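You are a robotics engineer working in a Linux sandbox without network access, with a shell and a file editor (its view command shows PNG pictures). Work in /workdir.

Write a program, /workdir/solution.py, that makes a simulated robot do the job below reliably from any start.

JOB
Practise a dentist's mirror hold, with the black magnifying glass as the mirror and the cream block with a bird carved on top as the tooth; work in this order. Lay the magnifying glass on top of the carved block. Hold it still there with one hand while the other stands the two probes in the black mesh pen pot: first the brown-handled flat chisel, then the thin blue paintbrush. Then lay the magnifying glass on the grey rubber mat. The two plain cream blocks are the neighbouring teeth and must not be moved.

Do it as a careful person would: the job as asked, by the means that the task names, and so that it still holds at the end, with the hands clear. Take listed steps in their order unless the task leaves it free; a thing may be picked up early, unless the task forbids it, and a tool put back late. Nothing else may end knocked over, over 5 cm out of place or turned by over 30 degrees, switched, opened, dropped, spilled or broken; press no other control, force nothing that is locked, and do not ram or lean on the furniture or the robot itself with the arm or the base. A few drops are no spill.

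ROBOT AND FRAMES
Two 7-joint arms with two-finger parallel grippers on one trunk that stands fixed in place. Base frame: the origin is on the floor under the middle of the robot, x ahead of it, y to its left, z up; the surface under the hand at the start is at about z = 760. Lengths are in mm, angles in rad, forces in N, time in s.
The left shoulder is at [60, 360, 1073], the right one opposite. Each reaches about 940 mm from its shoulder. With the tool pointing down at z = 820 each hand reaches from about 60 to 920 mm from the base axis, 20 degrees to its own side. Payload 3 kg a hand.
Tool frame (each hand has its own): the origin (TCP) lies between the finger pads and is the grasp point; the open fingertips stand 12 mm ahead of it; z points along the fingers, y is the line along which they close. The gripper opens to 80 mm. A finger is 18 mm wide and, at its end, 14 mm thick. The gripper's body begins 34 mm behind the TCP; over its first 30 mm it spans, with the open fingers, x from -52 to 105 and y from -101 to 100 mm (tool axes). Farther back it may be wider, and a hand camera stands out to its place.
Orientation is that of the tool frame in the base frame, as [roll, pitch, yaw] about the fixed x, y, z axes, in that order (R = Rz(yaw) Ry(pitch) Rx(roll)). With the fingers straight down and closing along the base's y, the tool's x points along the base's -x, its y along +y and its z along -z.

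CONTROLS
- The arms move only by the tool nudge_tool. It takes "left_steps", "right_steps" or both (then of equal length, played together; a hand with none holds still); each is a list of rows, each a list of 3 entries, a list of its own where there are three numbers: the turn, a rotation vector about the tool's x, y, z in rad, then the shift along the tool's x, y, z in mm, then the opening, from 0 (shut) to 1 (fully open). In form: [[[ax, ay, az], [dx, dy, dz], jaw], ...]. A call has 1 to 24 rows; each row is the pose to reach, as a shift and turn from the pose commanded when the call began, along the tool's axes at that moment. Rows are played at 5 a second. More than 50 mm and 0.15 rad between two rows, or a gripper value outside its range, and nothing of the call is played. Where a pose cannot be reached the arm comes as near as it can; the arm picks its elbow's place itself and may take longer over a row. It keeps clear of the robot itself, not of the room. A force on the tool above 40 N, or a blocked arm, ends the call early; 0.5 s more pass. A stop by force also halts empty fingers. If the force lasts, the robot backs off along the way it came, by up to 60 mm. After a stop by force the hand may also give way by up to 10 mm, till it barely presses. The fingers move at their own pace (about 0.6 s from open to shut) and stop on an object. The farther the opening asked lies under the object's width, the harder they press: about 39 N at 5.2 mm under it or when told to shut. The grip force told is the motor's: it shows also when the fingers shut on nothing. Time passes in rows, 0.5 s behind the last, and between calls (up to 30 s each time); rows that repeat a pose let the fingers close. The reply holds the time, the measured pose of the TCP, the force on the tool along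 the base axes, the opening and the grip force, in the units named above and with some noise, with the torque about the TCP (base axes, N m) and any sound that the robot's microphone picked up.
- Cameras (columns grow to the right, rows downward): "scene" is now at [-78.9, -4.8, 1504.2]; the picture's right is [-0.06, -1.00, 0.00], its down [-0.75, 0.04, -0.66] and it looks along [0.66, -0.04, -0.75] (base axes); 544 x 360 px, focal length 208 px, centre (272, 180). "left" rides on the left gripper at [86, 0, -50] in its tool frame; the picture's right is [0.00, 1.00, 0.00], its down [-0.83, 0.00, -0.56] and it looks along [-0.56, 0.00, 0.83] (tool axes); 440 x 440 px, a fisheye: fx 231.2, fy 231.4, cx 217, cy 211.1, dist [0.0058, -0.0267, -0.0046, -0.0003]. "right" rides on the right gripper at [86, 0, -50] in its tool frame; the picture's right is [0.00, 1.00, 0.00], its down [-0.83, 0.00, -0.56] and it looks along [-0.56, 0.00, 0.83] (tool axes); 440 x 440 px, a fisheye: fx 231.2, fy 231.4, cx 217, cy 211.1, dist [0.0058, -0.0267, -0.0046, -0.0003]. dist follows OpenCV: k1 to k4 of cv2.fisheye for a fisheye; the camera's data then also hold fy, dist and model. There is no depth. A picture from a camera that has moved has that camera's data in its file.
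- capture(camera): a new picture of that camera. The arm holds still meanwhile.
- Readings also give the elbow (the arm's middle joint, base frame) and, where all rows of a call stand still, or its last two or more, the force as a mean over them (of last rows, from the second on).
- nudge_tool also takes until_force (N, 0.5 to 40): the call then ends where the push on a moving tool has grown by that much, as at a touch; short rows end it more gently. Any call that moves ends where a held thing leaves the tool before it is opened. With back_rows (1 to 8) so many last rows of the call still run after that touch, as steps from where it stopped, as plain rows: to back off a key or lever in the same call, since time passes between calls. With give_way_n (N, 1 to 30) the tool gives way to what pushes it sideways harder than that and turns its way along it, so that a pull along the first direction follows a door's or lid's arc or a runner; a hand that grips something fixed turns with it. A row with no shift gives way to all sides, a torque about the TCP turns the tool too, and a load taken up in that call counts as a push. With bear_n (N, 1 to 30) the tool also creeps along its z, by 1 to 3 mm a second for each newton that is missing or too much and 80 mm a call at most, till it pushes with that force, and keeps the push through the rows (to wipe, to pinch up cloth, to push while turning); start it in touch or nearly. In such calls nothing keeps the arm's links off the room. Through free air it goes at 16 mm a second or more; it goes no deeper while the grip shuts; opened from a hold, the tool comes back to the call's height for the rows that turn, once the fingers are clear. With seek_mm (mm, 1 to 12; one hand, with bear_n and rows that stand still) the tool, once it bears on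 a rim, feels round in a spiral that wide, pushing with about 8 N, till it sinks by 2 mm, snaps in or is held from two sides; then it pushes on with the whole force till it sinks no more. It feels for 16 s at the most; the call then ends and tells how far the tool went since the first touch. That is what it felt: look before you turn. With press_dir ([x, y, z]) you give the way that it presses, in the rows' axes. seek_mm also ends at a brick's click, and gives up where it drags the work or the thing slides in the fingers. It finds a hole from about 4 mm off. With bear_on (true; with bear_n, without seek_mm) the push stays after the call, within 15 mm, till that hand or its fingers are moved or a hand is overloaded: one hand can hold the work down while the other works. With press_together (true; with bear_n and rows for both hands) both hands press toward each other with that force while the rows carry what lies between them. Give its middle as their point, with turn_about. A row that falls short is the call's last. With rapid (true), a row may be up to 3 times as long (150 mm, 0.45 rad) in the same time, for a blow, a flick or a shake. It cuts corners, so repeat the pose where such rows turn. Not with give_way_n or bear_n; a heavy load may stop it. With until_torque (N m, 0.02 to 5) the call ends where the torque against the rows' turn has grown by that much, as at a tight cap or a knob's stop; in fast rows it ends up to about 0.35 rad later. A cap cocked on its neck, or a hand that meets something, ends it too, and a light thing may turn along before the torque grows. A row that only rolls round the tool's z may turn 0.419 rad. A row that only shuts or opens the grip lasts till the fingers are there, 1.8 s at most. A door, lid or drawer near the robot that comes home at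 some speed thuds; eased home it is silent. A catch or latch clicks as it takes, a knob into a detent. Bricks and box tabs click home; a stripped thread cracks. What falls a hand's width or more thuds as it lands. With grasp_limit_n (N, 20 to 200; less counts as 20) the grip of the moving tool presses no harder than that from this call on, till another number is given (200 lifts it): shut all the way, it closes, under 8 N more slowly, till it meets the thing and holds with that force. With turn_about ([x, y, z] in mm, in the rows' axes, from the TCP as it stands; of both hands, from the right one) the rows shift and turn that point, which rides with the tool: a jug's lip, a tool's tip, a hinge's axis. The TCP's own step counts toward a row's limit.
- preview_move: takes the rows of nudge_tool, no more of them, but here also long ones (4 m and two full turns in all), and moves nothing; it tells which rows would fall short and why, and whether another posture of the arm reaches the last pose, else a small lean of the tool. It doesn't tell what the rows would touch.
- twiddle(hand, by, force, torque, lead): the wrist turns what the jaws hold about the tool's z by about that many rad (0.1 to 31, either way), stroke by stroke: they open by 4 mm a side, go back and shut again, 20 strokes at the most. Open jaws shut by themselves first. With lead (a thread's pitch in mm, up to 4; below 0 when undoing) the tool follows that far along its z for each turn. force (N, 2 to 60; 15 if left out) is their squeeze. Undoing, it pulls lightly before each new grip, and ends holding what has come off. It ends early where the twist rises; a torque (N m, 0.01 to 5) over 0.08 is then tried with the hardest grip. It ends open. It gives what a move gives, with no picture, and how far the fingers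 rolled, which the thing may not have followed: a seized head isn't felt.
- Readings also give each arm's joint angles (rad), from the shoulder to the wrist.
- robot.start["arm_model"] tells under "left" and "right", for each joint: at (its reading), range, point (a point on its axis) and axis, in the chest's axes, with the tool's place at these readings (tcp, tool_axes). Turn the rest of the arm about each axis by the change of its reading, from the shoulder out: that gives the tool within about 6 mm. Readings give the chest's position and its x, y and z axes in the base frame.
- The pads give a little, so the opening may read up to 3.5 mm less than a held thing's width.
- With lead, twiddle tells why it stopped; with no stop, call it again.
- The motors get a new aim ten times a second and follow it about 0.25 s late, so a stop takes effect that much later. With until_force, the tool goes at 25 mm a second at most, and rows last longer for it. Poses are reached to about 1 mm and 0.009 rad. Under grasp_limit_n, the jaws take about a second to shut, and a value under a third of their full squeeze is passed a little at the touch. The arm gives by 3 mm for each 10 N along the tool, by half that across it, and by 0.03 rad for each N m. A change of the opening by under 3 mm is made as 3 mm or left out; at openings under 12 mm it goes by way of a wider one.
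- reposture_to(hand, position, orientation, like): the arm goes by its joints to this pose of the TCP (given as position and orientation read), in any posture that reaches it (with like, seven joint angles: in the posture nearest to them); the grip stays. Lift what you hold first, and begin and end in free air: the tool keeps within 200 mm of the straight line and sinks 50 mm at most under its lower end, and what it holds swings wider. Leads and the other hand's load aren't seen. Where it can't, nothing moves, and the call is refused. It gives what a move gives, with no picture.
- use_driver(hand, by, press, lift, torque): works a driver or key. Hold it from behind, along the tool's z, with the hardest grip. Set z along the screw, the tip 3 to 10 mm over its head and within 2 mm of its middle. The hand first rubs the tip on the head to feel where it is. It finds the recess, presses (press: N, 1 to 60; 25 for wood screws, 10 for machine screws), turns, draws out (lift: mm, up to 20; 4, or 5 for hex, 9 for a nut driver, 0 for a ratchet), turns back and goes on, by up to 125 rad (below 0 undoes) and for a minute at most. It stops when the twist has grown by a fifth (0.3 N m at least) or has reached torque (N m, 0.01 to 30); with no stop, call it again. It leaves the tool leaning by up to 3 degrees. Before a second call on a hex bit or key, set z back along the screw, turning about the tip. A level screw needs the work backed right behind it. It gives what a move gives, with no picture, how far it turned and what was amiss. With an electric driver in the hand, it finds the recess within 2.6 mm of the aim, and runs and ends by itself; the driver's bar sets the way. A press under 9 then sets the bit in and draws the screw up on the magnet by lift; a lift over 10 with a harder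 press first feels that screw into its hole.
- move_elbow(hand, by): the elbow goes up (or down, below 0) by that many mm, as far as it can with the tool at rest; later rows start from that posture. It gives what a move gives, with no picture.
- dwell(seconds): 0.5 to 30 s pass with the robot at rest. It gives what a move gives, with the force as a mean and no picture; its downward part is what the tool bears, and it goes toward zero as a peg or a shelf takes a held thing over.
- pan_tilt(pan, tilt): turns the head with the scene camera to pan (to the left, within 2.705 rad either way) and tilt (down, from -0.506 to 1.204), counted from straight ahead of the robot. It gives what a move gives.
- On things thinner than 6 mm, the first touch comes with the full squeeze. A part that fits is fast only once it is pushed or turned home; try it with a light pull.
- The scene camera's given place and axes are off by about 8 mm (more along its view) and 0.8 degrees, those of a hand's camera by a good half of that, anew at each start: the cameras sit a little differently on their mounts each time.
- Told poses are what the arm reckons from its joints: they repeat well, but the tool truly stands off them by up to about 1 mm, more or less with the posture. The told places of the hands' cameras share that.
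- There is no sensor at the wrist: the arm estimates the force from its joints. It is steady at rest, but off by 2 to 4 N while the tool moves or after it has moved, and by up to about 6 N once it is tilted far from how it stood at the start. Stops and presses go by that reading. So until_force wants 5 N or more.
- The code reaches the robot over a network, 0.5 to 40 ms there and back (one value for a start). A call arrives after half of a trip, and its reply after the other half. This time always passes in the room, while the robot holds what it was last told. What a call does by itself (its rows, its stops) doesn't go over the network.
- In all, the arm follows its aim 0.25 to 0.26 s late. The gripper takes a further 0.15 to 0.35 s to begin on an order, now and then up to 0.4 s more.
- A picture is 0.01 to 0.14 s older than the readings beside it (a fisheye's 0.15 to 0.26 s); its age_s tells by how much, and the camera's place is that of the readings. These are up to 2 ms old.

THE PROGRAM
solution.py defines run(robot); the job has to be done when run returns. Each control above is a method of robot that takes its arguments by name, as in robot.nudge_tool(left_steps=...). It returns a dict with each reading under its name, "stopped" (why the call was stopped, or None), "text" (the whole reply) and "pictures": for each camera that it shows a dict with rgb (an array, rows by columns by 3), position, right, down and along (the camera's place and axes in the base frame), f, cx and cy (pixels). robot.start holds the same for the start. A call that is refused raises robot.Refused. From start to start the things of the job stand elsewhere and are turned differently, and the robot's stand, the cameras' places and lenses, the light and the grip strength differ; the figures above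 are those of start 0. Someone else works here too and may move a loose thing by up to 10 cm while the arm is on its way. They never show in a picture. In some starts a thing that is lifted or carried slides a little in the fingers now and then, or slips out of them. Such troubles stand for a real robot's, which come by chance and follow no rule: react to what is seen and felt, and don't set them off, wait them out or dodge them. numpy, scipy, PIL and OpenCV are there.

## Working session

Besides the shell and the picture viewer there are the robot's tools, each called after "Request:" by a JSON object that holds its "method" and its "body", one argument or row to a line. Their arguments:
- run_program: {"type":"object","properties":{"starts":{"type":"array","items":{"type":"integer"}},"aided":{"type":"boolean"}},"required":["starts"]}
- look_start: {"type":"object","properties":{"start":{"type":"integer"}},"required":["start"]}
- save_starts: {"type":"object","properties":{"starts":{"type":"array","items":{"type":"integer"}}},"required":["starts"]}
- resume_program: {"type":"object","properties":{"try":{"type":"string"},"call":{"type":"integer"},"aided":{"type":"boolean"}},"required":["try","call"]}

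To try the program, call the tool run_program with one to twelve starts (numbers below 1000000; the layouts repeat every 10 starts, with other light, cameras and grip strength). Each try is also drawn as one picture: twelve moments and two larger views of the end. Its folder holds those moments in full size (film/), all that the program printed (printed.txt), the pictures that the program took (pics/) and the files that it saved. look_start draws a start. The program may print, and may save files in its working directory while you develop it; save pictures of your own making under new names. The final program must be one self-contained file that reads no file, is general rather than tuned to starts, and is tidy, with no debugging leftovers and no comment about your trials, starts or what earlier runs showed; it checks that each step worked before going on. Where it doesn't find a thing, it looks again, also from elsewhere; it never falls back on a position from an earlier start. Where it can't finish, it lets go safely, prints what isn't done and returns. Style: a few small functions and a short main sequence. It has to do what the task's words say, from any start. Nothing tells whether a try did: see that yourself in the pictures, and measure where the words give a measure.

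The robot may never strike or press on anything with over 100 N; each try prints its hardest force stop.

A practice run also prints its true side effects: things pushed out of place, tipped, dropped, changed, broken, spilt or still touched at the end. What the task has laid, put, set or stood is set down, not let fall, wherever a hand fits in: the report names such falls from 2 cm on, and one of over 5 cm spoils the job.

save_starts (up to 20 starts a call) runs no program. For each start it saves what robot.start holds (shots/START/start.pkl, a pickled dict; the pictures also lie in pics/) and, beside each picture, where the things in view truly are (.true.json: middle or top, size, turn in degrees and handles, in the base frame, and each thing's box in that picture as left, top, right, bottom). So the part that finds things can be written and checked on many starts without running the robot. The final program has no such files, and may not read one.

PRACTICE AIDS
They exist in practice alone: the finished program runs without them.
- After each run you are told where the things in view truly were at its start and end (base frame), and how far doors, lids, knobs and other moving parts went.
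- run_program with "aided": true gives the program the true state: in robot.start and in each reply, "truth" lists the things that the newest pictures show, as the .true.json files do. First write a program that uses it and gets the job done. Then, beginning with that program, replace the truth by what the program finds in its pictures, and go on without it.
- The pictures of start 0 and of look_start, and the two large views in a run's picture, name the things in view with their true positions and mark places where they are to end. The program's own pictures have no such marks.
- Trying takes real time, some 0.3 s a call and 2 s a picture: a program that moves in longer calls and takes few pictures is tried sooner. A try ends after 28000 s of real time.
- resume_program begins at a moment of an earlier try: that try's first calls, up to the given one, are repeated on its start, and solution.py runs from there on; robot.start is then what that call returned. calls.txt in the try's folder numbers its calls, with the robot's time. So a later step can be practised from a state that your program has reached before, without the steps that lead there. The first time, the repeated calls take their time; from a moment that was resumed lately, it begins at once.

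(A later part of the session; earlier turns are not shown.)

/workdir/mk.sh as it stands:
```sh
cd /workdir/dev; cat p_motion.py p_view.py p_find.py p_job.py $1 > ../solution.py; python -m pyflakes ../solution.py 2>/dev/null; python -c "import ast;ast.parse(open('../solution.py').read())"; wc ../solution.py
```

Request:
{"method": "run_program", "body": {
  "starts": [100,101,102,103,104,105,106,107,108,109]
}}

```text
start 100: the program ran to its end; ended at 351 s after 300 calls; force stops 0; side effects: none; picture: runs/022_start100/film.png
truly, at the start (base frame, mm): magnifying glass middle [379.0, -279.0, 769.0], turned 96.0 degrees; carved bird block middle [433.0, -74.0, 791.0], turned -70.0 degrees; flat chisel middle [509.0, 71.0, 771.0], turned -25.0 degrees; pen pot middle [419.0, 201.0, 809.0], turned -170.0 degrees; art brush middle [210.0, 317.0, 765.0], turned -97.0 degrees; rubber carving mat middle [530.0, -285.0, 761.0], turned -87.0 degrees; plain basswood block middle [680.0, 50.0, 791.0], turned -90.0 degrees; plain basswood block middle [592.0, -141.0, 791.0], turned -21.0 degrees; amplifier power switch middle [629.0, -439.0, 823.0], turned to -22.0 degrees (shut -22.0, open 22.0); eraser middle [680.0, -330.0, 766.0], turned -70.0 degrees; pencil middle [736.0, -220.0, 764.0], turned -87.0 degrees; pencil middle [765.0, -220.0, 764.0], turned -92.0 degrees; source knob middle [632.0, -489.0, 822.0], turned to 0.0 degrees (shut 0.0, open 70.0); pencil middle [794.0, -221.0, 764.0], turned -97.0 degrees; sanding block middle [515.0, 385.0, 775.0], turned -10.0 degrees; amplifier middle [650.0, -500.0, 787.0], turned -90.0 degrees
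truly, at the end (base frame, mm): magnifying glass middle [523.0, -292.0, 772.0], turned 47.0 degrees; carved bird block middle [433.0, -74.0, 791.0], turned -70.0 degrees; flat chisel middle [401.0, 209.0, 837.0], turned -33.0 degrees; pen pot middle [419.0, 201.0, 809.0], turned -169.0 degrees; art brush middle [408.0, 229.0, 857.0], turned 119.0 degrees; rubber carving mat middle [530.0, -285.0, 761.0], turned -87.0 degrees; plain basswood block middle [680.0, 50.0, 791.0], turned -90.0 degrees; plain basswood block middle [592.0, -141.0, 791.0], turned -21.0 degrees; sanding block middle [515.0, 385.0, 775.0], turned -10.0 degrees; source knob middle [632.0, -489.0, 822.0], turned to 0.0 degrees (shut 0.0, open 70.0); wide gouge middle [490.0, 555.0, 776.0], turned -88.0 degrees; volume knob middle [635.0, -545.0, 822.0], turned to 0.0 degrees (shut 0.0, open 270.0); narrow gouge middle [532.0, 555.0, 776.0], turned -92.0 degrees; amplifier middle [650.0, -500.0, 787.0], turned -90.0 degrees; tool tray middle [535.0, 555.0, 771.0], turned -90.0 degrees; speaker plug middle [677.0, -552.0, 826.0], turned -90.0 degrees
truly, parts that move: amplifier power switch turns from -22 (shut) to 22 (open) degrees: -22 at the start, -22 to -22 on the way, -22 at the end; source knob turns from 0 (shut) to 70 (open) degrees: 0 at the start, 0 to 0 on the way, 0 at the end; space bar slides from 0 (shut) to 3 (open) mm: -0 at the start, -0 to -0 on the way, -0 at the end; alt key slides from 0 (shut) to 3 (open) mm: -0 at the start, -0 to -0 on the way, -0 at the end; letter b key slides from 0 (shut) to 3 (open) mm: -0 at the start, -0 to -0 on the way, -0 at the end; letter v key slides from 0 (shut) to 3 (open) mm: -0 at the start, -0 to -0 on the way, -0 at the end; letter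 n key slides from 0 (shut) to 3 (open) mm: -0 at the start, -0 to -0 on the way, -0 at the end; letter c key slides from 0 (shut) to 3 (open) mm: -0 at the start, -0 to -0 on the way, -0 at the end
The job is done.

start 101: the program ran to its end; ended at 264 s after 222 calls; force stops 0; side effects: none; picture: runs/022_start101/film.png
truly, at the start (base frame, mm): magnifying glass middle [353.0, -448.0, 769.0], turned -32.0 degrees; carved bird block middle [516.0, -146.0, 791.0], turned -6.0 degrees; flat chisel middle [559.0, 71.0, 771.0], turned -25.0 degrees; pen pot middle [393.0, 207.0, 809.0], turned 57.0 degrees; art brush middle [292.0, -51.0, 765.0], turned 60.0 degrees; rubber carving mat middle [565.0, -314.0, 761.0], turned 81.0 degrees; plain basswood block middle [730.0, 50.0, 791.0], turned -90.0 degrees; plain basswood block middle [698.0, -139.0, 791.0], turned -16.0 degrees; amplifier power switch middle [679.0, -439.0, 823.0], turned to -22.0 degrees (shut -22.0, open 22.0); source knob middle [682.0, -489.0, 822.0], turned to 0.0 degrees (shut 0.0, open 70.0)
truly, at the end (base frame, mm): magnifying glass middle [555.0, -321.0, 772.0], turned 35.0 degrees; carved bird block middle [516.0, -146.0, 791.0], turned -6.0 degrees; flat chisel middle [397.0, 204.0, 827.0], turned 149.0 degrees; pen pot middle [393.0, 207.0, 809.0], turned 58.0 degrees; art brush middle [425.0, 223.0, 867.0], turned 32.0 degrees; rubber carving mat middle [565.0, -314.0, 761.0], turned 81.0 degrees; plain basswood block middle [730.0, 50.0, 791.0], turned -90.0 degrees; plain basswood block middle [698.0, -139.0, 791.0], turned -16.0 degrees; sanding block middle [565.0, 385.0, 775.0], turned -10.0 degrees; source knob middle [682.0, -489.0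, 822.0], turned to 0.0 degrees (shut 0.0, open 70.0); wide gouge middle [540.0, 555.0, 776.0], turned -88.0 degrees; narrow gouge middle [582.0, 555.0, 776.0], turned -92.0 degrees; volume knob middle [685.0, -545.0, 822.0], turned to 0.0 degrees (shut 0.0, open 270.0); tool tray middle [585.0, 555.0, 771.0], turned -90.0 degrees; amplifier middle [700.0, -500.0, 787.0], turned -90.0 degrees; eraser middle [730.0, -330.0, 766.0], turned -70.0 degrees
truly, parts that move: amplifier power switch turns from -22 (shut) to 22 (open) degrees: -22 at the start, -22 to -22 on the way, -22 at the end; source knob turns from 0 (shut) to 70 (open) degrees: 0 at the start, 0 to 0 on the way, 0 at the end; alt key slides from 0 (shut) to 3 (open) mm: -0 at the start, -0 to -0 on the way, -0 at the end; space bar slides from 0 (shut) to 3 (open) mm: -0 at the start, -0 to -0 on the way, -0 at the end; function key slides from 0 (shut) to 3 (open) mm: -0 at the start, -0 to -0 on the way, -0 at the end; letter c key slides from 0 (shut) to 3 (open) mm: -0 at the start, -0 to -0 on the way, -0 at the end; control key slides from 0 (shut) to 3 (open) mm: -0 at the start, -0 to -0 on the way, -0 at the end; letter v key slides from 0 (shut) to 3 (open) mm: -0 at the start, -0 to -0 on the way, -0 at the end
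The job is done.

start 102: the program ran to its end; ended at 279 s after 216 calls; force stops 0; side effects: none; picture: runs/022_start102/film.png
truly, at the start (base frame, mm): magnifying glass middle [324.0, -206.0, 769.0], turned 103.0 degrees; carved bird block middle [568.0, -98.0, 791.0], turned 87.0 degrees; flat chisel middle [609.0, 121.0, 771.0], turned -25.0 degrees; pen pot middle [321.0, 378.0, 809.0], turned -92.0 degrees; art brush middle [449.0, 8.0, 765.0], turned 108.0 degrees; rubber carving mat middle [538.0, -284.0, 761.0], turned -82.0 degrees; plain basswood block middle [780.0, 100.0, 791.0], turned -90.0 degrees; plain basswood block middle [696.0, -92.0, 791.0], turned 23.0 degrees; sanding block middle [615.0, 435.0, 775.0], turned -10.0 degrees; alt key middle [840.0, 372.0, 776.0], slid to -0.0 (shut 0.0, open 3.0); space bar middle [879.0, 311.0, 776.0], slid to -0.0 (shut 0.0, open 3.0); function key middle [827.0, 392.0, 776.0], slid to -0.0 (shut 0.0, open 3.0); control key middle [815.0, 412.0, 776.0], slid to -0.0 (shut 0.0, open 3.0); letter c key middle [873.0, 356.0, 778.0], slid to -0.0 (shut 0.0, open 3.0); letter x key middle [863.0, 372.0, 778.0], slid to -0.0 (shut 0.0, open 3.0); letter v key middle [883.0, 340.0, 778.0], slid to -0.0 (shut 0.0, open 3.0)
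truly, at the end (base frame, mm): magnifying glass middle [566.0, -126.0, 829.0], turned 90.0 degrees; carved bird block middle [568.0, -98.0, 791.0], turned 87.0 degrees; flat chisel middle [325.0, 381.0, 827.0], turned -158.0 degrees; pen pot middle [321.0, 378.0, 809.0], turned -92.0 degrees; art brush middle [353.0, 373.0, 859.0], turned 16.0 degrees; rubber carving mat middle [538.0, -284.0, 761.0], turned -82.0 degrees; plain basswood block middle [780.0, 100.0, 791.0], turned -90.0 degrees; plain basswood block middle [696.0, -92.0, 791.0], turned 23.0 degrees; sanding block middle [615.0, 435.0, 775.0], turned -10.0 degrees; source knob middle [732.0, -439.0, 822.0], turned to 0.0 degrees (shut 0.0, open 70.0); volume knob middle [735.0, -495.0, 822.0], turned to 0.0 degrees (shut 0.0, open 270.0); wide gouge middle [590.0, 605.0, 776.0], turned -88.0 degrees; amplifier middle [750.0, -450.0, 787.0], turned -90.0 degrees; narrow gouge middle [632.0, 605.0, 776.0], turned -92.0 degrees; speaker plug middle [777.0, -503.0, 826.0], turned -90.0 degrees; tool tray middle [635.0, 605.0, 771.0], turned -90.0 degrees
truly, parts that move: alt key slides from 0 (shut) to 3 (open) mm: -0 at the start, -0 to -0 on the way, -0 at the end; space bar slides from 0 (shut) to 3 (open) mm: -0 at the start, -0 to -0 on the way, -0 at the end; function key slides from 0 (shut) to 3 (open) mm: -0 at the start, -0 to -0 on the way, -0 at the end; control key slides from 0 (shut) to 3 (open) mm: -0 at the start, -0 to -0 on the way, -0 at the end; letter c key slides from 0 (shut) to 3 (open) mm: -0 at the start, -0 to -0 on the way, -0 at the end; letter x key slides from 0 (shut) to 3 (open) mm: -0 at the start, -0 to -0 on the way, -0 at the end; letter v key slides from 0 (shut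) to 3 (open) mm: -0 at the start, -0 to -0 on the way, -0 at the end; amplifier power switch turns from -22 (shut) to 22 (open) degrees: -22 at the start, -22 to -22 on the way, -22 at the end
Stopped, as the brush could not be set down. Not done: stand the paintbrush in the pot; lay the magnifying glass on the mat

start 103: the program ran to its end; ended at 723 s after 655 calls; force stops 0; side effects: none; picture: runs/022_start103/film.png
truly, at the start (base frame, mm): magnifying glass middle [364.0, -72.0, 769.0], turned -22.0 degrees; carved bird block middle [570.0, -87.0, 791.0], turned -180.0 degrees; flat chisel middle [609.0, 21.0, 771.0], turned -25.0 degrees; pen pot middle [441.0, 298.0, 809.0], turned 25.0 degrees; art brush middle [391.0, 100.0, 765.0], turned -31.0 degrees; rubber carving mat middle [630.0, -335.0, 761.0], turned -87.0 degrees; plain basswood block middle [694.0, 155.0, 791.0], turned 1.0 degrees; plain basswood block middle [740.0, -202.0, 791.0], turned 175.0 degrees; sanding block middle [615.0, 335.0, 775.0], turned -10.0 degrees; control key middle [815.0, 312.0, 776.0], slid to -0.0 (shut 0.0, open 3.0); function key middle [827.0, 292.0, 776.0], slid to -0.0 (shut 0.0, open 3.0); alt key middle [840.0, 272.0, 776.0], slid to -0.0 (shut 0.0, open 3.0); shift key middle [836.0, 314.0, 778.0], slid to -0.0 (shut 0.0, open 3.0); amplifier power switch middle [729.0, -489.0, 823.0], turned to -22.0 degrees (shut -22.0, open 22.0); letter z key middle [852.0, 288.0, 778.0], slid to -0.0 (shut 0.0, open 3.0); letter x key middle [863.0, 272.0, 778.0], slid to -0.0 (shut 0.0, open 3.0)
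truly, at the end (base frame, mm): magnifying glass middle [625.0, -341.0, 772.0], turned 49.0 degrees; carved bird block middle [570.0, -87.0, 791.0], turned -179.0 degrees; flat chisel middle [447.0, 300.0, 827.0], turned -153.0 degrees; pen pot middle [442.0, 299.0, 809.0], turned 25.0 degrees; art brush middle [411.0, 293.0, 859.0], turned -142.0 degrees; rubber carving mat middle [630.0, -335.0, 761.0], turned -87.0 degrees; plain basswood block middle [694.0, 155.0, 791.0], turned 1.0 degrees; plain basswood block middle [740.0, -202.0, 791.0], turned 175.0 degrees; sanding block middle [615.0, 335.0, 775.0], turned -10.0 degrees; wide gouge middle [590.0, 505.0, 776.0], turned -88.0 degrees; narrow gouge middle [632.0, 505.0, 776.0], turned -92.0 degrees; tool tray middle [635.0, 505.0, 771.0], turned -90.0 degrees; source knob middle [732.0, -539.0, 822.0], turned to 0.0 degrees (shut 0.0, open 70.0); volume knob middle [735.0, -595.0, 822.0], turned to 0.0 degrees (shut 0.0, open 270.0)
truly, parts that move: control key slides from 0 (shut) to 3 (open) mm: -0 at the start, -0 to -0 on the way, -0 at the end; function key slides from 0 (shut) to 3 (open) mm: -0 at the start, -0 to -0 on the way, -0 at the end; alt key slides from 0 (shut) to 3 (open) mm: -0 at the start, -0 to -0 on the way, -0 at the end; shift key slides from 0 (shut) to 3 (open) mm: -0 at the start, -0 to -0 on the way, -0 at the end; amplifier power switch turns from -22 (shut) to 22 (open) degrees: -22 at the start, -22 to -22 on the way, -22 at the end; letter z key slides from 0 (shut) to 3 (open) mm: -0 at the start, -0 to -0 on the way, -0 at the end; letter x key slides from 0 (shut) to 3 (open) mm: -0 at the start, -0 to -0 on the way, -0 at the end; source knob turns from 0 (shut)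 to 70 (open) degrees: 0 at the start, 0 to 0 on the way, 0 at the end
The job is done.

start 104: the program ran to its end; ended at 312 s after 249 calls; force stops 0; side effects: none; picture: runs/022_start104/film.png
truly, at the start (base frame, mm): magnifying glass middle [420.0, -435.0, 769.0], turned 112.0 degrees; carved bird block middle [570.0, -79.0, 791.0], turned -112.0 degrees; flat chisel middle [609.0, 71.0, 771.0], turned -25.0 degrees; pen pot middle [333.0, 322.0, 809.0], turned 128.0 degrees; art brush middle [465.0, 34.0, 765.0], turned -79.0 degrees; rubber carving mat middle [617.0, -302.0, 761.0], turned 103.0 degrees; plain basswood block middle [644.0, 204.0, 791.0], turned 135.0 degrees; plain basswood block middle [745.0, -141.0, 791.0], turned -102.0 degrees; source knob middle [732.0, -489.0, 822.0], turned to 0.0 degrees (shut 0.0, open 70.0); volume knob middle [735.0, -545.0, 822.0], turned to 0.0 degrees (shut 0.0, open 270.0); eraser middle [780.0, -330.0, 766.0], turned -70.0 degrees; amplifier middle [750.0, -500.0, 787.0], turned -90.0 degrees; speaker plug middle [777.0, -552.0, 826.0], turned -90.0 degrees
truly, at the end (base frame, mm): magnifying glass middle [609.0, -297.0, 772.0], turned -34.0 degrees; carved bird block middle [570.0, -79.0, 791.0], turned -112.0 degrees; flat chisel middle [330.0, 325.0, 828.0], turned -14.0 degrees; pen pot middle [333.0, 322.0, 809.0], turned 128.0 degrees; art brush middle [304.0, 312.0, 859.0], turned 177.0 degrees; rubber carving mat middle [617.0, -302.0, 761.0], turned 103.0 degrees; plain basswood block middle [644.0, 204.0, 791.0], turned 135.0 degrees; plain basswood block middle [745.0, -141.0, 791.0], turned -102.0 degrees; sanding block middle [615.0, 385.0, 775.0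], turned -10.0 degrees; wide gouge middle [590.0, 555.0, 776.0], turned -88.0 degrees; source knob middle [732.0, -489.0, 822.0], turned to 0.0 degrees (shut 0.0, open 70.0); narrow gouge middle [632.0, 555.0, 776.0], turned -92.0 degrees; tool tray middle [635.0, 555.0, 771.0], turned -90.0 degrees; volume knob middle [735.0, -545.0, 822.0], turned to 0.0 degrees (shut 0.0, open 270.0); amplifier middle [750.0, -500.0, 787.0], turned -90.0 degrees; speaker plug middle [777.0, -552.0, 826.0], turned -90.0 degrees
truly, parts that move: source knob turns from 0 (shut) to 70 (open) degrees: 0 at the start, 0 to 0 on the way, 0 at the end; volume knob turns from 0 (shut) to 270 (open) degrees: 0 at the start, 0 to 0 on the way, 0 at the end; alt key slides from 0 (shut) to 3 (open) mm: -0 at the start, -0 to -0 on the way, -0 at the end; function key slides from 0 (shut) to 3 (open) mm: -0 at the start, -0 to -0 on the way, -0 at the end; control key slides from 0 (shut) to 3 (open) mm: -0 at the start, -0 to -0 on the way, -0 at the end; space bar slides from 0 (shut) to 3 (open) mm: -0 at the start, -0 to -0 on the way, -0 at the end; letter x key slides from 0 (shut) to 3 (open) mm: -0 at the start, -0 to -0 on the way, -0 at the end; letter z key slides from 0 (shut) to 3 (open) mm: -0 at the start, -0 to -0 on the way, -0 at the end
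The job is done.

start 105: the program ran to its end; ended at 263 s after 201 calls; force stops 0; side effects: none; picture: runs/022_start105/film.png
truly, at the start (base frame, mm): magnifying glass middle [427.0, -354.0, 769.0], turned -117.0 degrees; carved bird block middle [531.0, -91.0, 791.0], turned -103.0 degrees; flat chisel middle [609.0, 71.0, 771.0], turned -25.0 degrees; pen pot middle [428.0, 444.0, 809.0], turned -79.0 degrees; art brush middle [374.0, 70.0, 765.0], turned 79.0 degrees; rubber carving mat middle [630.0, -285.0, 761.0], turned -87.0 degrees; plain basswood block middle [683.0, 190.0, 791.0], turned -47.0 degrees; plain basswood block middle [730.0, -125.0, 791.0], turned -172.0 degrees; sanding block middle [615.0, 385.0, 775.0], turned -10.0 degrees; alt key middle [840.0, 322.0, 776.0], slid to -0.0 (shut 0.0, open 3.0); function key middle [827.0, 342.0, 776.0], slid to -0.0 (shut 0.0, open 3.0); control key middle [815.0, 362.0, 776.0], slid to -0.0 (shut 0.0, open 3.0); space bar middle [879.0, 262.0, 776.0], slid to -0.0 (shut 0.0, open 3.0); letter x key middle [863.0, 322.0, 778.0], slid to -0.0 (shut 0.0, open 3.0); letter z key middle [852.0, 338.0, 778.0], slid to -0.0 (shut 0.0, open 3.0); letter c key middle [873.0, 306.0, 778.0], slid to -0.0 (shut 0.0, open 3.0)
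truly, at the end (base frame, mm): magnifying glass middle [623.0, -279.0, 772.0], turned -41.0 degrees; carved bird block middle [531.0, -91.0, 791.0], turned -103.0 degrees; flat chisel middle [425.0, 443.0, 828.0], turned 2.0 degrees; pen pot middle [428.0, 444.0, 809.0], turned -79.0 degrees; art brush middle [402.0, 427.0, 860.0], turned -171.0 degrees; rubber carving mat middle [630.0, -285.0, 761.0], turned -87.0 degrees; plain basswood block middle [683.0, 190.0, 791.0], turned -47.0 degrees; plain basswood block middle [730.0, -125.0, 791.0], turned -172.0 degrees; sanding block middle [615.0, 385.0, 775.0], turned -10.0 degrees; wide gouge middle [590.0, 555.0, 776.0], turned -88.0 degrees; source knob middle [732.0, -489.0, 822.0], turned to 0.0 degrees (shut 0.0, open 70.0); narrow gouge middle [632.0, 555.0, 776.0], turned -92.0 degrees; tool tray middle [635.0, 555.0, 771.0], turned -90.0 degrees; volume knob middle [735.0, -545.0, 822.0], turned to 0.0 degrees (shut 0.0, open 270.0); amplifier middle [750.0, -500.0, 787.0], turned -90.0 degrees; speaker plug middle [777.0, -552.0, 826.0], turned -90.0 degrees
truly, parts that move: alt key slides from 0 (shut) to 3 (open) mm: -0 at the start, -0 to -0 on the way, -0 at the end; function key slides from 0 (shut) to 3 (open) mm: -0 at the start, -0 to -0 on the way, -0 at the end; control key slides from 0 (shut) to 3 (open) mm: -0 at the start, -0 to -0 on the way, -0 at the end; space bar slides from 0 (shut) to 3 (open) mm: -0 at the start, -0 to -0 on the way, -0 at the end; letter x key slides from 0 (shut) to 3 (open) mm: -0 at the start, -0 to -0 on the way, -0 at the end; letter z key slides from 0 (shut) to 3 (open) mm: -0 at the start, -0 to -0 on the way, -0 at the end; letter c key slides from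 0 (shut) to 3 (open) mm: -0 at the start, -0 to -0 on the way, -0 at the end; amplifier power switch turns from -22 (shut) to 22 (open) degrees: -22 at the start, -22 to -22 on the way, -22 at the end
The job is done.

start 106: the program ran to its end; ended at 196 s after 363 calls; force stops 0; side effects: none; picture: runs/022_start106/film.png
truly, at the start (base frame, mm): magnifying glass middle [274.0, -140.0, 769.0], turned 123.0 degrees; carved bird block middle [465.0, -59.0, 791.0], turned -145.0 degrees; flat chisel middle [509.0, 71.0, 771.0], turned -25.0 degrees; pen pot middle [359.0, 316.0, 809.0], turned 73.0 degrees; art brush middle [362.0, 131.0, 765.0], turned -80.0 degrees; rubber carving mat middle [530.0, -285.0, 761.0], turned -87.0 degrees; plain basswood block middle [680.0, 50.0, 791.0], turned -90.0 degrees; plain basswood block middle [639.0, -133.0, 791.0], turned 49.0 degrees; sanding block middle [515.0, 385.0, 775.0], turned -10.0 degrees; amplifier power switch middle [629.0, -439.0, 823.0], turned to -22.0 degrees (shut -22.0, open 22.0); control key middle [715.0, 362.0, 776.0], slid to -0.0 (shut 0.0, open 3.0); function key middle [727.0, 342.0, 776.0], slid to -0.0 (shut 0.0, open 3.0); alt key middle [740.0, 322.0, 776.0], slid to -0.0 (shut 0.0, open 3.0); shift key middle [736.0, 364.0, 778.0], slid to -0.0 (shut 0.0, open 3.0); eraser middle [680.0, -330.0, 766.0], turned -70.0 degrees; letter z key middle [752.0, 338.0, 778.0], slid to -0.0 (shut 0.0, open 3.0)
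truly, at the end (base frame, mm): magnifying glass middle [467.0, -87.0, 829.0], turned 91.0 degrees; carved bird block middle [465.0, -59.0, 791.0], turned -145.0 degrees; flat chisel middle [373.0, 308.0, 834.0], turned 152.0 degrees; pen pot middle [359.0, 316.0, 809.0], turned 74.0 degrees; art brush middle [362.0, 131.0, 765.0], turned -79.0 degrees; rubber carving mat middle [530.0, -285.0, 761.0], turned -87.0 degrees; plain basswood block middle [680.0, 50.0, 791.0], turned -90.0 degrees; plain basswood block middle [639.0, -133.0, 791.0], turned 49.0 degrees; wood chip middle [580.0, 26.0, 761.0], turned -91.0 degrees; wood chip middle [590.0, 70.0, 761.0], turned -90.0 degrees; wood chip middle [598.0, 52.0, 761.0], turned -90.0 degrees; wood chip middle [597.0, 43.0, 761.0], turned -90.0 degrees; wood chip middle [601.0, 61.0, 761.0], turned -90.0 degrees; sanding block middle [515.0, 385.0, 775.0], turned -10.0 degrees; source knob middle [632.0, -489.0, 822.0], turned to 0.0 degrees (shut 0.0, open 70.0); volume knob middle [635.0, -545.0, 822.0], turned to 0.0 degrees (shut 0.0, open 270.0)
truly, parts that move: amplifier power switch turns from -22 (shut) to 22 (open) degrees: -22 at the start, -22 to -22 on the way, -22 at the end; control key slides from 0 (shut) to 3 (open) mm: -0 at the start, -0 to -0 on the way, -0 at the end; function key slides from 0 (shut) to 3 (open) mm: -0 at the start, -0 to -0 on the way, -0 at the end; alt key slides from 0 (shut) to 3 (open) mm: -0 at the start, -0 to -0 on the way, -0 at the end; shift key slides from 0 (shut) to 3 (open) mm: -0 at the start, -0 to -0 on the way, -0 at the end; letter z key slides from 0 (shut) to 3 (open) mm: -0 at the start, -0 to -0 on the way, -0 at the end; source knob turns from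 0 (shut) to 70 (open) degrees: 0 at the start, 0 to 0 on the way, 0 at the end; space bar slides from 0 (shut) to 3 (open) mm: -0 at the start, -0 to -0 on the way, -0 at the end
Stopped, as the brush could not be set down. Not done: stand the paintbrush in the pot; lay the magnifying glass on the mat

start 107: the program ran to its end; ended at 263 s after 216 calls; force stops 0; side effects: none; picture: runs/022_start107/film.png
truly, at the start (base frame, mm): magnifying glass middle [350.0, -445.0, 769.0], turned -72.0 degrees; carved bird block middle [526.0, -181.0, 791.0], turned -171.0 degrees; flat chisel middle [559.0, 71.0, 771.0], turned -25.0 degrees; pen pot middle [411.0, 263.0, 809.0], turned 100.0 degrees; art brush middle [383.0, 23.0, 765.0], turned -53.0 degrees; rubber carving mat middle [585.0, -321.0, 761.0], turned -178.0 degrees; plain basswood block middle [730.0, 50.0, 791.0], turned -90.0 degrees; plain basswood block middle [693.0, -122.0, 791.0], turned 112.0 degrees; sanding block middle [565.0, 385.0, 775.0], turned -10.0 degrees; space bar middle [829.0, 261.0, 776.0], slid to -0.0 (shut 0.0, open 3.0); alt key middle [790.0, 322.0, 776.0], slid to -0.0 (shut 0.0, open 3.0); function key middle [777.0, 342.0, 776.0], slid to -0.0 (shut 0.0, open 3.0); alt graph key middle [867.0, 201.0, 776.0], slid to -0.0 (shut 0.0, open 3.0); letter v key middle [833.0, 290.0, 778.0], slid to -0.0 (shut 0.0, open 3.0); letter b key middle [844.0, 274.0, 778.0], slid to -0.0 (shut 0.0, open 3.0); letter c key middle [823.0, 306.0, 778.0], slid to -0.0 (shut 0.0, open 3.0)
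truly, at the end (base frame, mm): magnifying glass middle [578.0, -327.0, 772.0], turned 46.0 degrees; carved bird block middle [526.0, -181.0, 791.0], turned -171.0 degrees; flat chisel middle [408.0, 260.0, 828.0], turned 43.0 degrees; pen pot middle [411.0, 263.0, 809.0], turned 100.0 degrees; art brush middle [400.0, 233.0, 860.0], turned -135.0 degrees; rubber carving mat middle [585.0, -321.0, 761.0], turned -178.0 degrees; plain basswood block middle [730.0, 50.0, 791.0], turned -90.0 degrees; plain basswood block middle [693.0, -122.0, 791.0], turned 112.0 degrees; sanding block middle [565.0, 385.0, 775.0], turned -10.0 degrees; source knob middle [682.0, -489.0, 822.0], turned to 0.0 degrees (shut 0.0, open 70.0); wide gouge middle [540.0, 555.0, 776.0], turned -88.0 degrees; narrow gouge middle [582.0, 555.0, 776.0], turned -92.0 degrees; volume knob middle [685.0, -545.0, 822.0], turned to 0.0 degrees (shut 0.0, open 270.0); tool tray middle [585.0, 555.0, 771.0], turned -90.0 degrees; amplifier middle [700.0, -500.0, 787.0], turned -90.0 degrees; speaker plug middle [727.0, -553.0, 826.0], turned -90.0 degrees
truly, parts that move: space bar slides from 0 (shut) to 3 (open) mm: -0 at the start, -0 to -0 on the way, -0 at the end; alt key slides from 0 (shut) to 3 (open) mm: -0 at the start, -0 to -0 on the way, -0 at the end; function key slides from 0 (shut) to 3 (open) mm: -0 at the start, -0 to -0 on the way, -0 at the end; alt graph key slides from 0 (shut) to 3 (open) mm: -0 at the start, -0 to -0 on the way, -0 at the end; letter v key slides from 0 (shut) to 3 (open) mm: -0 at the start, -0 to -0 on the way, -0 at the end; letter b key slides from 0 (shut) to 3 (open) mm: -0 at the start, -0 to -0 on the way, -0 at the end; letter c key slides from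 0 (shut) to 3 (open) mm: -0 at the start, -0 to -0 on the way, -0 at the end; amplifier power switch turns from -22 (shut) to 22 (open) degrees: -22 at the start, -22 to -22 on the way, -22 at the end
The job is done.

start 108: the program ran to its end; ended at 245 s after 201 calls; force stops 0; side effects: none; picture: runs/022_start108/film.png
truly, at the start (base frame, mm): magnifying glass middle [378.0, -320.0, 769.0], turned -16.0 degrees; carved bird block middle [641.0, -78.0, 791.0], turned -174.0 degrees; flat chisel middle [609.0, 121.0, 771.0], turned -25.0 degrees; pen pot middle [414.0, 483.0, 809.0], turned -172.0 degrees; art brush middle [323.0, 183.0, 765.0], turned 106.0 degrees; rubber carving mat middle [623.0, -277.0, 761.0], turned -90.0 degrees; plain basswood block middle [780.0, 100.0, 791.0], turned -90.0 degrees; plain basswood block middle [761.0, -111.0, 791.0], turned 85.0 degrees; sanding block middle [615.0, 435.0, 775.0], turned -10.0 degrees; amplifier power switch middle [729.0, -389.0, 823.0], turned to -22.0 degrees (shut -22.0, open 22.0); source knob middle [732.0, -439.0, 822.0], turned to 0.0 degrees (shut 0.0, open 70.0); eraser middle [780.0, -280.0, 766.0], turned -70.0 degrees
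truly, at the end (base frame, mm): magnifying glass middle [616.0, -271.0, 772.0], turned -46.0 degrees; carved bird block middle [641.0, -78.0, 791.0], turned -174.0 degrees; flat chisel middle [399.0, 476.0, 835.0], turned 29.0 degrees; pen pot middle [414.0, 483.0, 809.0], turned -172.0 degrees; art brush middle [430.0, 457.0, 857.0], turned -64.0 degrees; rubber carving mat middle [623.0, -277.0, 761.0], turned -90.0 degrees; plain basswood block middle [780.0, 100.0, 791.0], turned -90.0 degrees; plain basswood block middle [761.0, -111.0, 791.0], turned 85.0 degrees; sanding block middle [615.0, 435.0, 775.0], turned -10.0 degrees; source knob middle [732.0, -439.0, 822.0], turned to 0.0 degrees (shut 0.0, open 70.0); volume knob middle [735.0, -495.0, 822.0], turned to 0.0 degrees (shut 0.0, open 270.0); wide gouge middle [590.0, 605.0, 776.0], turned -88.0 degrees; amplifier middle [750.0, -450.0, 787.0], turned -90.0 degrees; narrow gouge middle [632.0, 605.0, 776.0], turned -92.0 degrees; speaker plug middle [777.0, -503.0, 826.0], turned -90.0 degrees; tool tray middle [635.0, 605.0, 771.0], turned -90.0 degrees
truly, parts that move: amplifier power switch turns from -22 (shut) to 22 (open) degrees: -22 at the start, -22 to -22 on the way, -22 at the end; source knob turns from 0 (shut) to 70 (open) degrees: 0 at the start, 0 to 0 on the way, 0 at the end; space bar slides from 0 (shut) to 3 (open) mm: -0 at the start, -0 to -0 on the way, -0 at the end; alt key slides from 0 (shut) to 3 (open) mm: -0 at the start, -0 to -0 on the way, -0 at the end; function key slides from 0 (shut) to 3 (open) mm: -0 at the start, -0 to -0 on the way, -0 at the end; alt graph key slides from 0 (shut) to 3 (open) mm: -0 at the start, -0 to -0 on the way, -0 at the end; letter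 v key slides from 0 (shut) to 3 (open) mm: -0 at the start, -0 to -0 on the way, -0 at the end; letter b key slides from 0 (shut) to 3 (open) mm: -0 at the start, -0 to -0 on the way, -0 at the end
The job is done.

start 109: the program ran to its end; ended at 583 s after 496 calls; force stops 0; side effects: none; picture: runs/022_start109/film.png
truly, at the start (base frame, mm): magnifying glass middle [359.0, -150.0, 769.0], turned 154.0 degrees; carved bird block middle [586.0, -150.0, 791.0], turned 165.0 degrees; flat chisel middle [559.0, 71.0, 771.0], turned -25.0 degrees; pen pot middle [329.0, 439.0, 809.0], turned 158.0 degrees; art brush middle [363.0, 56.0, 765.0], turned -117.0 degrees; rubber carving mat middle [554.0, -300.0, 761.0], turned 80.0 degrees; plain basswood block middle [730.0, 50.0, 791.0], turned -90.0 degrees; plain basswood block middle [710.0, -100.0, 791.0], turned -90.0 degrees; amplifier power switch middle [679.0, -439.0, 823.0], turned to -22.0 degrees (shut -22.0, open 22.0); source knob middle [682.0, -489.0, 822.0], turned to 0.0 degrees (shut 0.0, open 70.0); eraser middle [730.0, -330.0, 766.0], turned -70.0 degrees; volume knob middle [685.0, -545.0, 822.0], turned to 0.0 degrees (shut 0.0, open 270.0); amplifier middle [700.0, -500.0, 787.0], turned -90.0 degrees; speaker plug middle [727.0, -553.0, 826.0], turned -90.0 degrees; sanding block middle [565.0, 385.0, 775.0], turned -10.0 degrees; pencil middle [786.0, -221.0, 764.0], turned -87.0 degrees
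truly, at the end (base frame, mm): magnifying glass middle [544.0, -308.0, 772.0], turned 34.0 degrees; carved bird block middle [586.0, -150.0, 791.0], turned 165.0 degrees; flat chisel middle [327.0, 407.0, 837.0], turned 100.0 degrees; pen pot middle [327.0, 426.0, 809.0], turned 157.0 degrees; art brush middle [324.0, 457.0, 857.0], turned 111.0 degrees; rubber carving mat middle [554.0, -300.0, 761.0], turned 80.0 degrees; plain basswood block middle [730.0, 50.0, 791.0], turned -90.0 degrees; plain basswood block middle [710.0, -100.0, 791.0], turned -90.0 degrees; sanding block middle [565.0, 385.0, 775.0], turned -10.0 degrees; source knob middle [682.0, -489.0, 822.0], turned to 0.0 degrees (shut 0.0, open 70.0); wide gouge middle [540.0, 555.0, 776.0], turned -88.0 degrees; narrow gouge middle [582.0, 555.0, 776.0], turned -92.0 degrees; volume knob middle [685.0, -545.0, 822.0], turned to 0.0 degrees (shut 0.0, open 270.0); tool tray middle [585.0, 555.0, 771.0], turned -90.0 degrees; amplifier middle [700.0, -500.0, 787.0], turned -90.0 degrees; speaker plug middle [727.0, -553.0, 826.0], turned -90.0 degrees
truly, parts that move: amplifier power switch turns from -22 (shut) to 22 (open) degrees: -22 at the start, -22 to -22 on the way, -22 at the end; source knob turns from 0 (shut) to 70 (open) degrees: 0 at the start, 0 to 0 on the way, 0 at the end; volume knob turns from 0 (shut) to 270 (open) degrees: 0 at the start, 0 to 0 on the way, 0 at the end; alt key slides from 0 (shut) to 3 (open) mm: -0 at the start, -0 to -0 on the way, -0 at the end; space bar slides from 0 (shut) to 3 (open) mm: -0 at the start, -0 to -0 on the way, -0 at the end; function key slides from 0 (shut) to 3 (open) mm: -0 at the start, -0 to -0 on the way, -0 at the end; letter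 c key slides from 0 (shut) to 3 (open) mm: -0 at the start, -0 to -0 on the way, -0 at the end; control key slides from 0 (shut) to 3 (open) mm: -0 at the start, -0 to -0 on the way, -0 at the end
The job is done.
```

```bash
cd /workdir; sh mk.sh p_truth.py; for s in 102 106; do echo == $s; awk '{print $4}' runs/022_start$s/calls.txt | uniq -c | tail -14 | tr '\n' ';'; done
```

```text
  959  5957 49175 ../solution.py
== 102
      1 nudge_tool;      1 dwell;      1 capture;      1 nudge_tool;      1 dwell;      1 capture;      1 nudge_tool;      1 dwell;      1 capture;      7 nudge_tool;      1 preview_move;      4 nudge_tool;      1 preview_move;      1 nudge_tool;== 106
      1 dwell;      1 capture;      1 nudge_tool;      1 dwell;      1 capture;      3 nudge_tool;      1 dwell;      1 capture;    216 preview_move;      4 nudge_tool;      3 preview_move;      3 nudge_tool;      1 preview_move;      1 nudge_tool;
```

Request:
{"method": "run_program", "body": {
  "starts": [102,106,103,109],
  "aided": true
}}

```text
start 102: the program ran to its end; ended at 265 s after 200 calls; force stops 0; side effects: none; picture: runs/023_start102/film.png
truly, at the start (base frame, mm): magnifying glass middle [324.0, -206.0, 769.0], turned 103.0 degrees; carved bird block middle [568.0, -98.0, 791.0], turned 87.0 degrees; flat chisel middle [609.0, 121.0, 771.0], turned -25.0 degrees; pen pot middle [321.0, 378.0, 809.0], turned -92.0 degrees; art brush middle [449.0, 8.0, 765.0], turned 108.0 degrees; rubber carving mat middle [538.0, -284.0, 761.0], turned -82.0 degrees; plain basswood block middle [780.0, 100.0, 791.0], turned -90.0 degrees; plain basswood block middle [696.0, -92.0, 791.0], turned 23.0 degrees; sanding block middle [615.0, 435.0, 775.0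], turned -10.0 degrees; alt key middle [840.0, 372.0, 776.0], slid to -0.0 (shut 0.0, open 3.0); space bar middle [879.0, 311.0, 776.0], slid to -0.0 (shut 0.0, open 3.0); function key middle [827.0, 392.0, 776.0], slid to -0.0 (shut 0.0, open 3.0); control key middle [815.0, 412.0, 776.0], slid to -0.0 (shut 0.0, open 3.0); letter c key middle [873.0, 356.0, 778.0], slid to -0.0 (shut 0.0, open 3.0); letter x key middle [863.0, 372.0, 778.0], slid to -0.0 (shut 0.0, open 3.0); letter v key middle [883.0, 340.0, 778.0], slid to -0.0 (shut 0.0, open 3.0)
truly, at the end (base frame, mm): magnifying glass middle [530.0, -279.0, 772.0], turned -37.0 degrees; carved bird block middle [568.0, -98.0, 791.0], turned 87.0 degrees; flat chisel middle [325.0, 381.0, 827.0], turned -150.0 degrees; pen pot middle [321.0, 378.0, 809.0], turned -92.0 degrees; art brush middle [303.0, 352.0, 859.0], turned -148.0 degrees; rubber carving mat middle [538.0, -284.0, 761.0], turned -82.0 degrees; plain basswood block middle [780.0, 100.0, 791.0], turned -90.0 degrees; plain basswood block middle [696.0, -92.0, 791.0], turned 23.0 degrees; sanding block middle [615.0, 435.0, 775.0], turned -10.0 degrees; source knob middle [732.0, -439.0, 822.0], turned to 0.0 degrees (shut 0.0, open 70.0); volume knob middle [735.0, -495.0, 822.0], turned to 0.0 degrees (shut 0.0, open 270.0); wide gouge middle [590.0, 605.0, 776.0], turned -88.0 degrees; amplifier middle [750.0, -450.0, 787.0], turned -90.0 degrees; narrow gouge middle [632.0, 605.0, 776.0], turned -92.0 degrees; speaker plug middle [777.0, -503.0, 826.0], turned -90.0 degrees; tool tray middle [635.0, 605.0, 771.0], turned -90.0 degrees
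truly, parts that move: alt key slides from 0 (shut) to 3 (open) mm: -0 at the start, -0 to -0 on the way, -0 at the end; space bar slides from 0 (shut) to 3 (open) mm: -0 at the start, -0 to -0 on the way, -0 at the end; function key slides from 0 (shut) to 3 (open) mm: -0 at the start, -0 to -0 on the way, -0 at the end; control key slides from 0 (shut) to 3 (open) mm: -0 at the start, -0 to -0 on the way, -0 at the end; letter c key slides from 0 (shut) to 3 (open) mm: -0 at the start, -0 to -0 on the way, -0 at the end; letter x key slides from 0 (shut) to 3 (open) mm: -0 at the start, -0 to -0 on the way, -0 at the end; letter v key slides from 0 (shut) to 3 (open) mm: -0 at the start, -0 to -0 on the way, -0 at the end; amplifier power switch turns from -22 (shut) to 22 (open) degrees: -22 at the start, -22 to -22 on the way, -22 at the end
The job is done.

start 106: the program ran to its end; ended at 211 s after 358 calls; force stops 0; side effects: none; picture: runs/023_start106/film.png
truly, at the start (base frame, mm): magnifying glass middle [274.0, -140.0, 769.0], turned 123.0 degrees; carved bird block middle [465.0, -59.0, 791.0], turned -145.0 degrees; flat chisel middle [509.0, 71.0, 771.0], turned -25.0 degrees; pen pot middle [359.0, 316.0, 809.0], turned 73.0 degrees; art brush middle [362.0, 131.0, 765.0], turned -80.0 degrees; rubber carving mat middle [530.0, -285.0, 761.0], turned -87.0 degrees; plain basswood block middle [680.0, 50.0, 791.0], turned -90.0 degrees; plain basswood block middle [639.0, -133.0, 791.0], turned 49.0 degrees; sanding block middle [515.0, 385.0, 775.0], turned -10.0 degrees; amplifier power switch middle [629.0, -439.0, 823.0], turned to -22.0 degrees (shut -22.0, open 22.0); control key middle [715.0, 362.0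, 776.0], slid to -0.0 (shut 0.0, open 3.0); function key middle [727.0, 342.0, 776.0], slid to -0.0 (shut 0.0, open 3.0); alt key middle [740.0, 322.0, 776.0], slid to -0.0 (shut 0.0, open 3.0); shift key middle [736.0, 364.0, 778.0], slid to -0.0 (shut 0.0, open 3.0); eraser middle [680.0, -330.0, 766.0], turned -70.0 degrees; letter z key middle [752.0, 338.0, 778.0], slid to -0.0 (shut 0.0, open 3.0)
truly, at the end (base frame, mm): magnifying glass middle [467.0, -88.0, 829.0], turned 91.0 degrees; carved bird block middle [465.0, -59.0, 791.0], turned -145.0 degrees; flat chisel middle [363.0, 314.0, 827.0], turned 145.0 degrees; pen pot middle [359.0, 316.0, 809.0], turned 74.0 degrees; art brush middle [360.0, 130.0, 765.0], turned -80.0 degrees; rubber carving mat middle [530.0, -285.0, 761.0], turned -87.0 degrees; plain basswood block middle [680.0, 50.0, 791.0], turned -90.0 degrees; plain basswood block middle [639.0, -133.0, 791.0], turned 49.0 degrees; wood chip middle [580.0, 26.0, 761.0], turned -91.0 degrees; wood chip middle [590.0, 70.0, 761.0], turned -90.0 degrees; wood chip middle [598.0, 52.0, 761.0], turned -90.0 degrees; wood chip middle [597.0, 43.0, 761.0], turned -90.0 degrees; sanding block middle [515.0, 385.0, 775.0], turned -10.0 degrees; source knob middle [632.0, -489.0, 822.0], turned to 0.0 degrees (shut 0.0, open 70.0); volume knob middle [635.0, -545.0, 822.0], turned to 0.0 degrees (shut 0.0, open 270.0); amplifier middle [650.0, -500.0, 787.0], turned -90.0 degrees
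truly, parts that move: amplifier power switch turns from -22 (shut) to 22 (open) degrees: -22 at the start, -22 to -22 on the way, -22 at the end; control key slides from 0 (shut) to 3 (open) mm: -0 at the start, -0 to -0 on the way, -0 at the end; function key slides from 0 (shut) to 3 (open) mm: -0 at the start, -0 to -0 on the way, -0 at the end; alt key slides from 0 (shut) to 3 (open) mm: -0 at the start, -0 to -0 on the way, -0 at the end; shift key slides from 0 (shut) to 3 (open) mm: -0 at the start, -0 to -0 on the way, -0 at the end; letter z key slides from 0 (shut) to 3 (open) mm: -0 at the start, -0 to -0 on the way, -0 at the end; source knob turns from 0 (shut) to 70 (open) degrees: 0 at the start, 0 to 0 on the way, 0 at the end; space bar slides from 0 (shut) to 3 (open) mm: -0 at the start, -0 to -0 on the way, -0 at the end
Stopped, as the brush could not be set down. Not done: stand the paintbrush in the pot; lay the magnifying glass on the mat

start 103: the program ran to its end; ended at 294 s after 234 calls; force stops 0; side effects: none; picture: runs/023_start103/film.png
truly, at the start (base frame, mm): magnifying glass middle [364.0, -72.0, 769.0], turned -22.0 degrees; carved bird block middle [570.0, -87.0, 791.0], turned -180.0 degrees; flat chisel middle [609.0, 21.0, 771.0], turned -25.0 degrees; pen pot middle [441.0, 298.0, 809.0], turned 25.0 degrees; art brush middle [391.0, 100.0, 765.0], turned -31.0 degrees; rubber carving mat middle [630.0, -335.0, 761.0], turned -87.0 degrees; plain basswood block middle [694.0, 155.0, 791.0], turned 1.0 degrees; plain basswood block middle [740.0, -202.0, 791.0], turned 175.0 degrees; sanding block middle [615.0, 335.0, 775.0], turned -10.0 degrees; control key middle [815.0, 312.0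, 776.0], slid to -0.0 (shut 0.0, open 3.0); function key middle [827.0, 292.0, 776.0], slid to -0.0 (shut 0.0, open 3.0); alt key middle [840.0, 272.0, 776.0], slid to -0.0 (shut 0.0, open 3.0); shift key middle [836.0, 314.0, 778.0], slid to -0.0 (shut 0.0, open 3.0); amplifier power switch middle [729.0, -489.0, 823.0], turned to -22.0 degrees (shut -22.0, open 22.0); letter z key middle [852.0, 288.0, 778.0], slid to -0.0 (shut 0.0, open 3.0); letter x key middle [863.0, 272.0, 778.0], slid to -0.0 (shut 0.0, open 3.0)
truly, at the end (base frame, mm): magnifying glass middle [625.0, -340.0, 772.0], turned 49.0 degrees; carved bird block middle [570.0, -87.0, 791.0], turned -179.0 degrees; flat chisel middle [423.0, 308.0, 838.0], turned -25.0 degrees; pen pot middle [441.0, 298.0, 809.0], turned 25.0 degrees; art brush middle [420.0, 276.0, 856.0], turned -126.0 degrees; rubber carving mat middle [630.0, -335.0, 761.0], turned -87.0 degrees; plain basswood block middle [694.0, 155.0, 791.0], turned 1.0 degrees; plain basswood block middle [740.0, -202.0, 791.0], turned 175.0 degrees; sanding block middle [615.0, 335.0, 775.0], turned -10.0 degrees; wide gouge middle [590.0, 505.0, 776.0], turned -88.0 degrees; narrow gouge middle [632.0, 505.0, 776.0], turned -92.0 degrees; tool tray middle [635.0, 505.0, 771.0], turned -90.0 degrees; source knob middle [732.0, -539.0, 822.0], turned to 0.0 degrees (shut 0.0, open 70.0); volume knob middle [735.0, -595.0, 822.0], turned to 0.0 degrees (shut 0.0, open 270.0)
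truly, parts that move: control key slides from 0 (shut) to 3 (open) mm: -0 at the start, -0 to -0 on the way, -0 at the end; function key slides from 0 (shut) to 3 (open) mm: -0 at the start, -0 to -0 on the way, -0 at the end; alt key slides from 0 (shut) to 3 (open) mm: -0 at the start, -0 to -0 on the way, -0 at the end; shift key slides from 0 (shut) to 3 (open) mm: -0 at the start, -0 to -0 on the way, -0 at the end; amplifier power switch turns from -22 (shut) to 22 (open) degrees: -22 at the start, -22 to -22 on the way, -22 at the end; letter z key slides from 0 (shut) to 3 (open) mm: -0 at the start, -0 to -0 on the way, -0 at the end; letter x key slides from 0 (shut) to 3 (open) mm: -0 at the start, -0 to -0 on the way, -0 at the end; source knob turns from 0 (shut) to 70 (open) degrees: 0 at the start, 0 to 0 on the way, 0 at the end
The job is done.

start 109: the program ran to its end; ended at 285 s after 218 calls; force stops 0; side effects: none; picture: runs/023_start109/film.png
truly, at the start (base frame, mm): magnifying glass middle [359.0, -150.0, 769.0], turned 154.0 degrees; carved bird block middle [586.0, -150.0, 791.0], turned 165.0 degrees; flat chisel middle [559.0, 71.0, 771.0], turned -25.0 degrees; pen pot middle [329.0, 439.0, 809.0], turned 158.0 degrees; art brush middle [363.0, 56.0, 765.0], turned -117.0 degrees; rubber carving mat middle [554.0, -300.0, 761.0], turned 80.0 degrees; plain basswood block middle [730.0, 50.0, 791.0], turned -90.0 degrees; plain basswood block middle [710.0, -100.0, 791.0], turned -90.0 degrees; amplifier power switch middle [679.0, -439.0, 823.0], turned to -22.0 degrees (shut -22.0, open 22.0); source knob middle [682.0, -489.0, 822.0], turned to 0.0 degrees (shut 0.0, open 70.0); eraser middle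 [730.0, -330.0, 766.0], turned -70.0 degrees; volume knob middle [685.0, -545.0, 822.0], turned to 0.0 degrees (shut 0.0, open 270.0); amplifier middle [700.0, -500.0, 787.0], turned -90.0 degrees; speaker plug middle [727.0, -553.0, 826.0], turned -90.0 degrees; sanding block middle [565.0, 385.0, 775.0], turned -10.0 degrees; pencil middle [786.0, -221.0, 764.0], turned -87.0 degrees
truly, at the end (base frame, mm): magnifying glass middle [549.0, -305.0, 772.0], turned 35.0 degrees; carved bird block middle [586.0, -150.0, 791.0], turned 165.0 degrees; flat chisel middle [309.0, 438.0, 837.0], turned 5.0 degrees; pen pot middle [329.0, 439.0, 809.0], turned 158.0 degrees; art brush middle [305.0, 420.0, 857.0], turned -155.0 degrees; rubber carving mat middle [554.0, -300.0, 761.0], turned 80.0 degrees; plain basswood block middle [730.0, 50.0, 791.0], turned -90.0 degrees; plain basswood block middle [710.0, -100.0, 791.0], turned -90.0 degrees; sanding block middle [565.0, 385.0, 775.0], turned -10.0 degrees; source knob middle [682.0, -489.0, 822.0], turned to 0.0 degrees (shut 0.0, open 70.0); wide gouge middle [540.0, 555.0, 776.0], turned -88.0 degrees; narrow gouge middle [582.0, 555.0, 776.0], turned -92.0 degrees; volume knob middle [685.0, -545.0, 822.0], turned to 0.0 degrees (shut 0.0, open 270.0); tool tray middle [585.0, 555.0, 771.0], turned -90.0 degrees; amplifier middle [700.0, -500.0, 787.0], turned -90.0 degrees; speaker plug middle [727.0, -553.0, 826.0], turned -90.0 degrees
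truly, parts that move: amplifier power switch turns from -22 (shut) to 22 (open) degrees: -22 at the start, -22 to -22 on the way, -22 at the end; source knob turns from 0 (shut) to 70 (open) degrees: 0 at the start, 0 to 0 on the way, 0 at the end; volume knob turns from 0 (shut) to 270 (open) degrees: 0 at the start, 0 to 0 on the way, 0 at the end; space bar slides from 0 (shut) to 3 (open) mm: -0 at the start, -0 to -0 on the way, -0 at the end; alt key slides from 0 (shut) to 3 (open) mm: -0 at the start, -0 to -0 on the way, -0 at the end; function key slides from 0 (shut) to 3 (open) mm: -0 at the start, -0 to -0 on the way, -0 at the end; letter c key slides from 0 (shut) to 3 (open) mm: -0 at the start, -0 to -0 on the way, -0 at the end; control key slides from 0 (shut) to 3 (open) mm: -0 at the start, -0 to -0 on the way, -0 at the end
The job is done.
```

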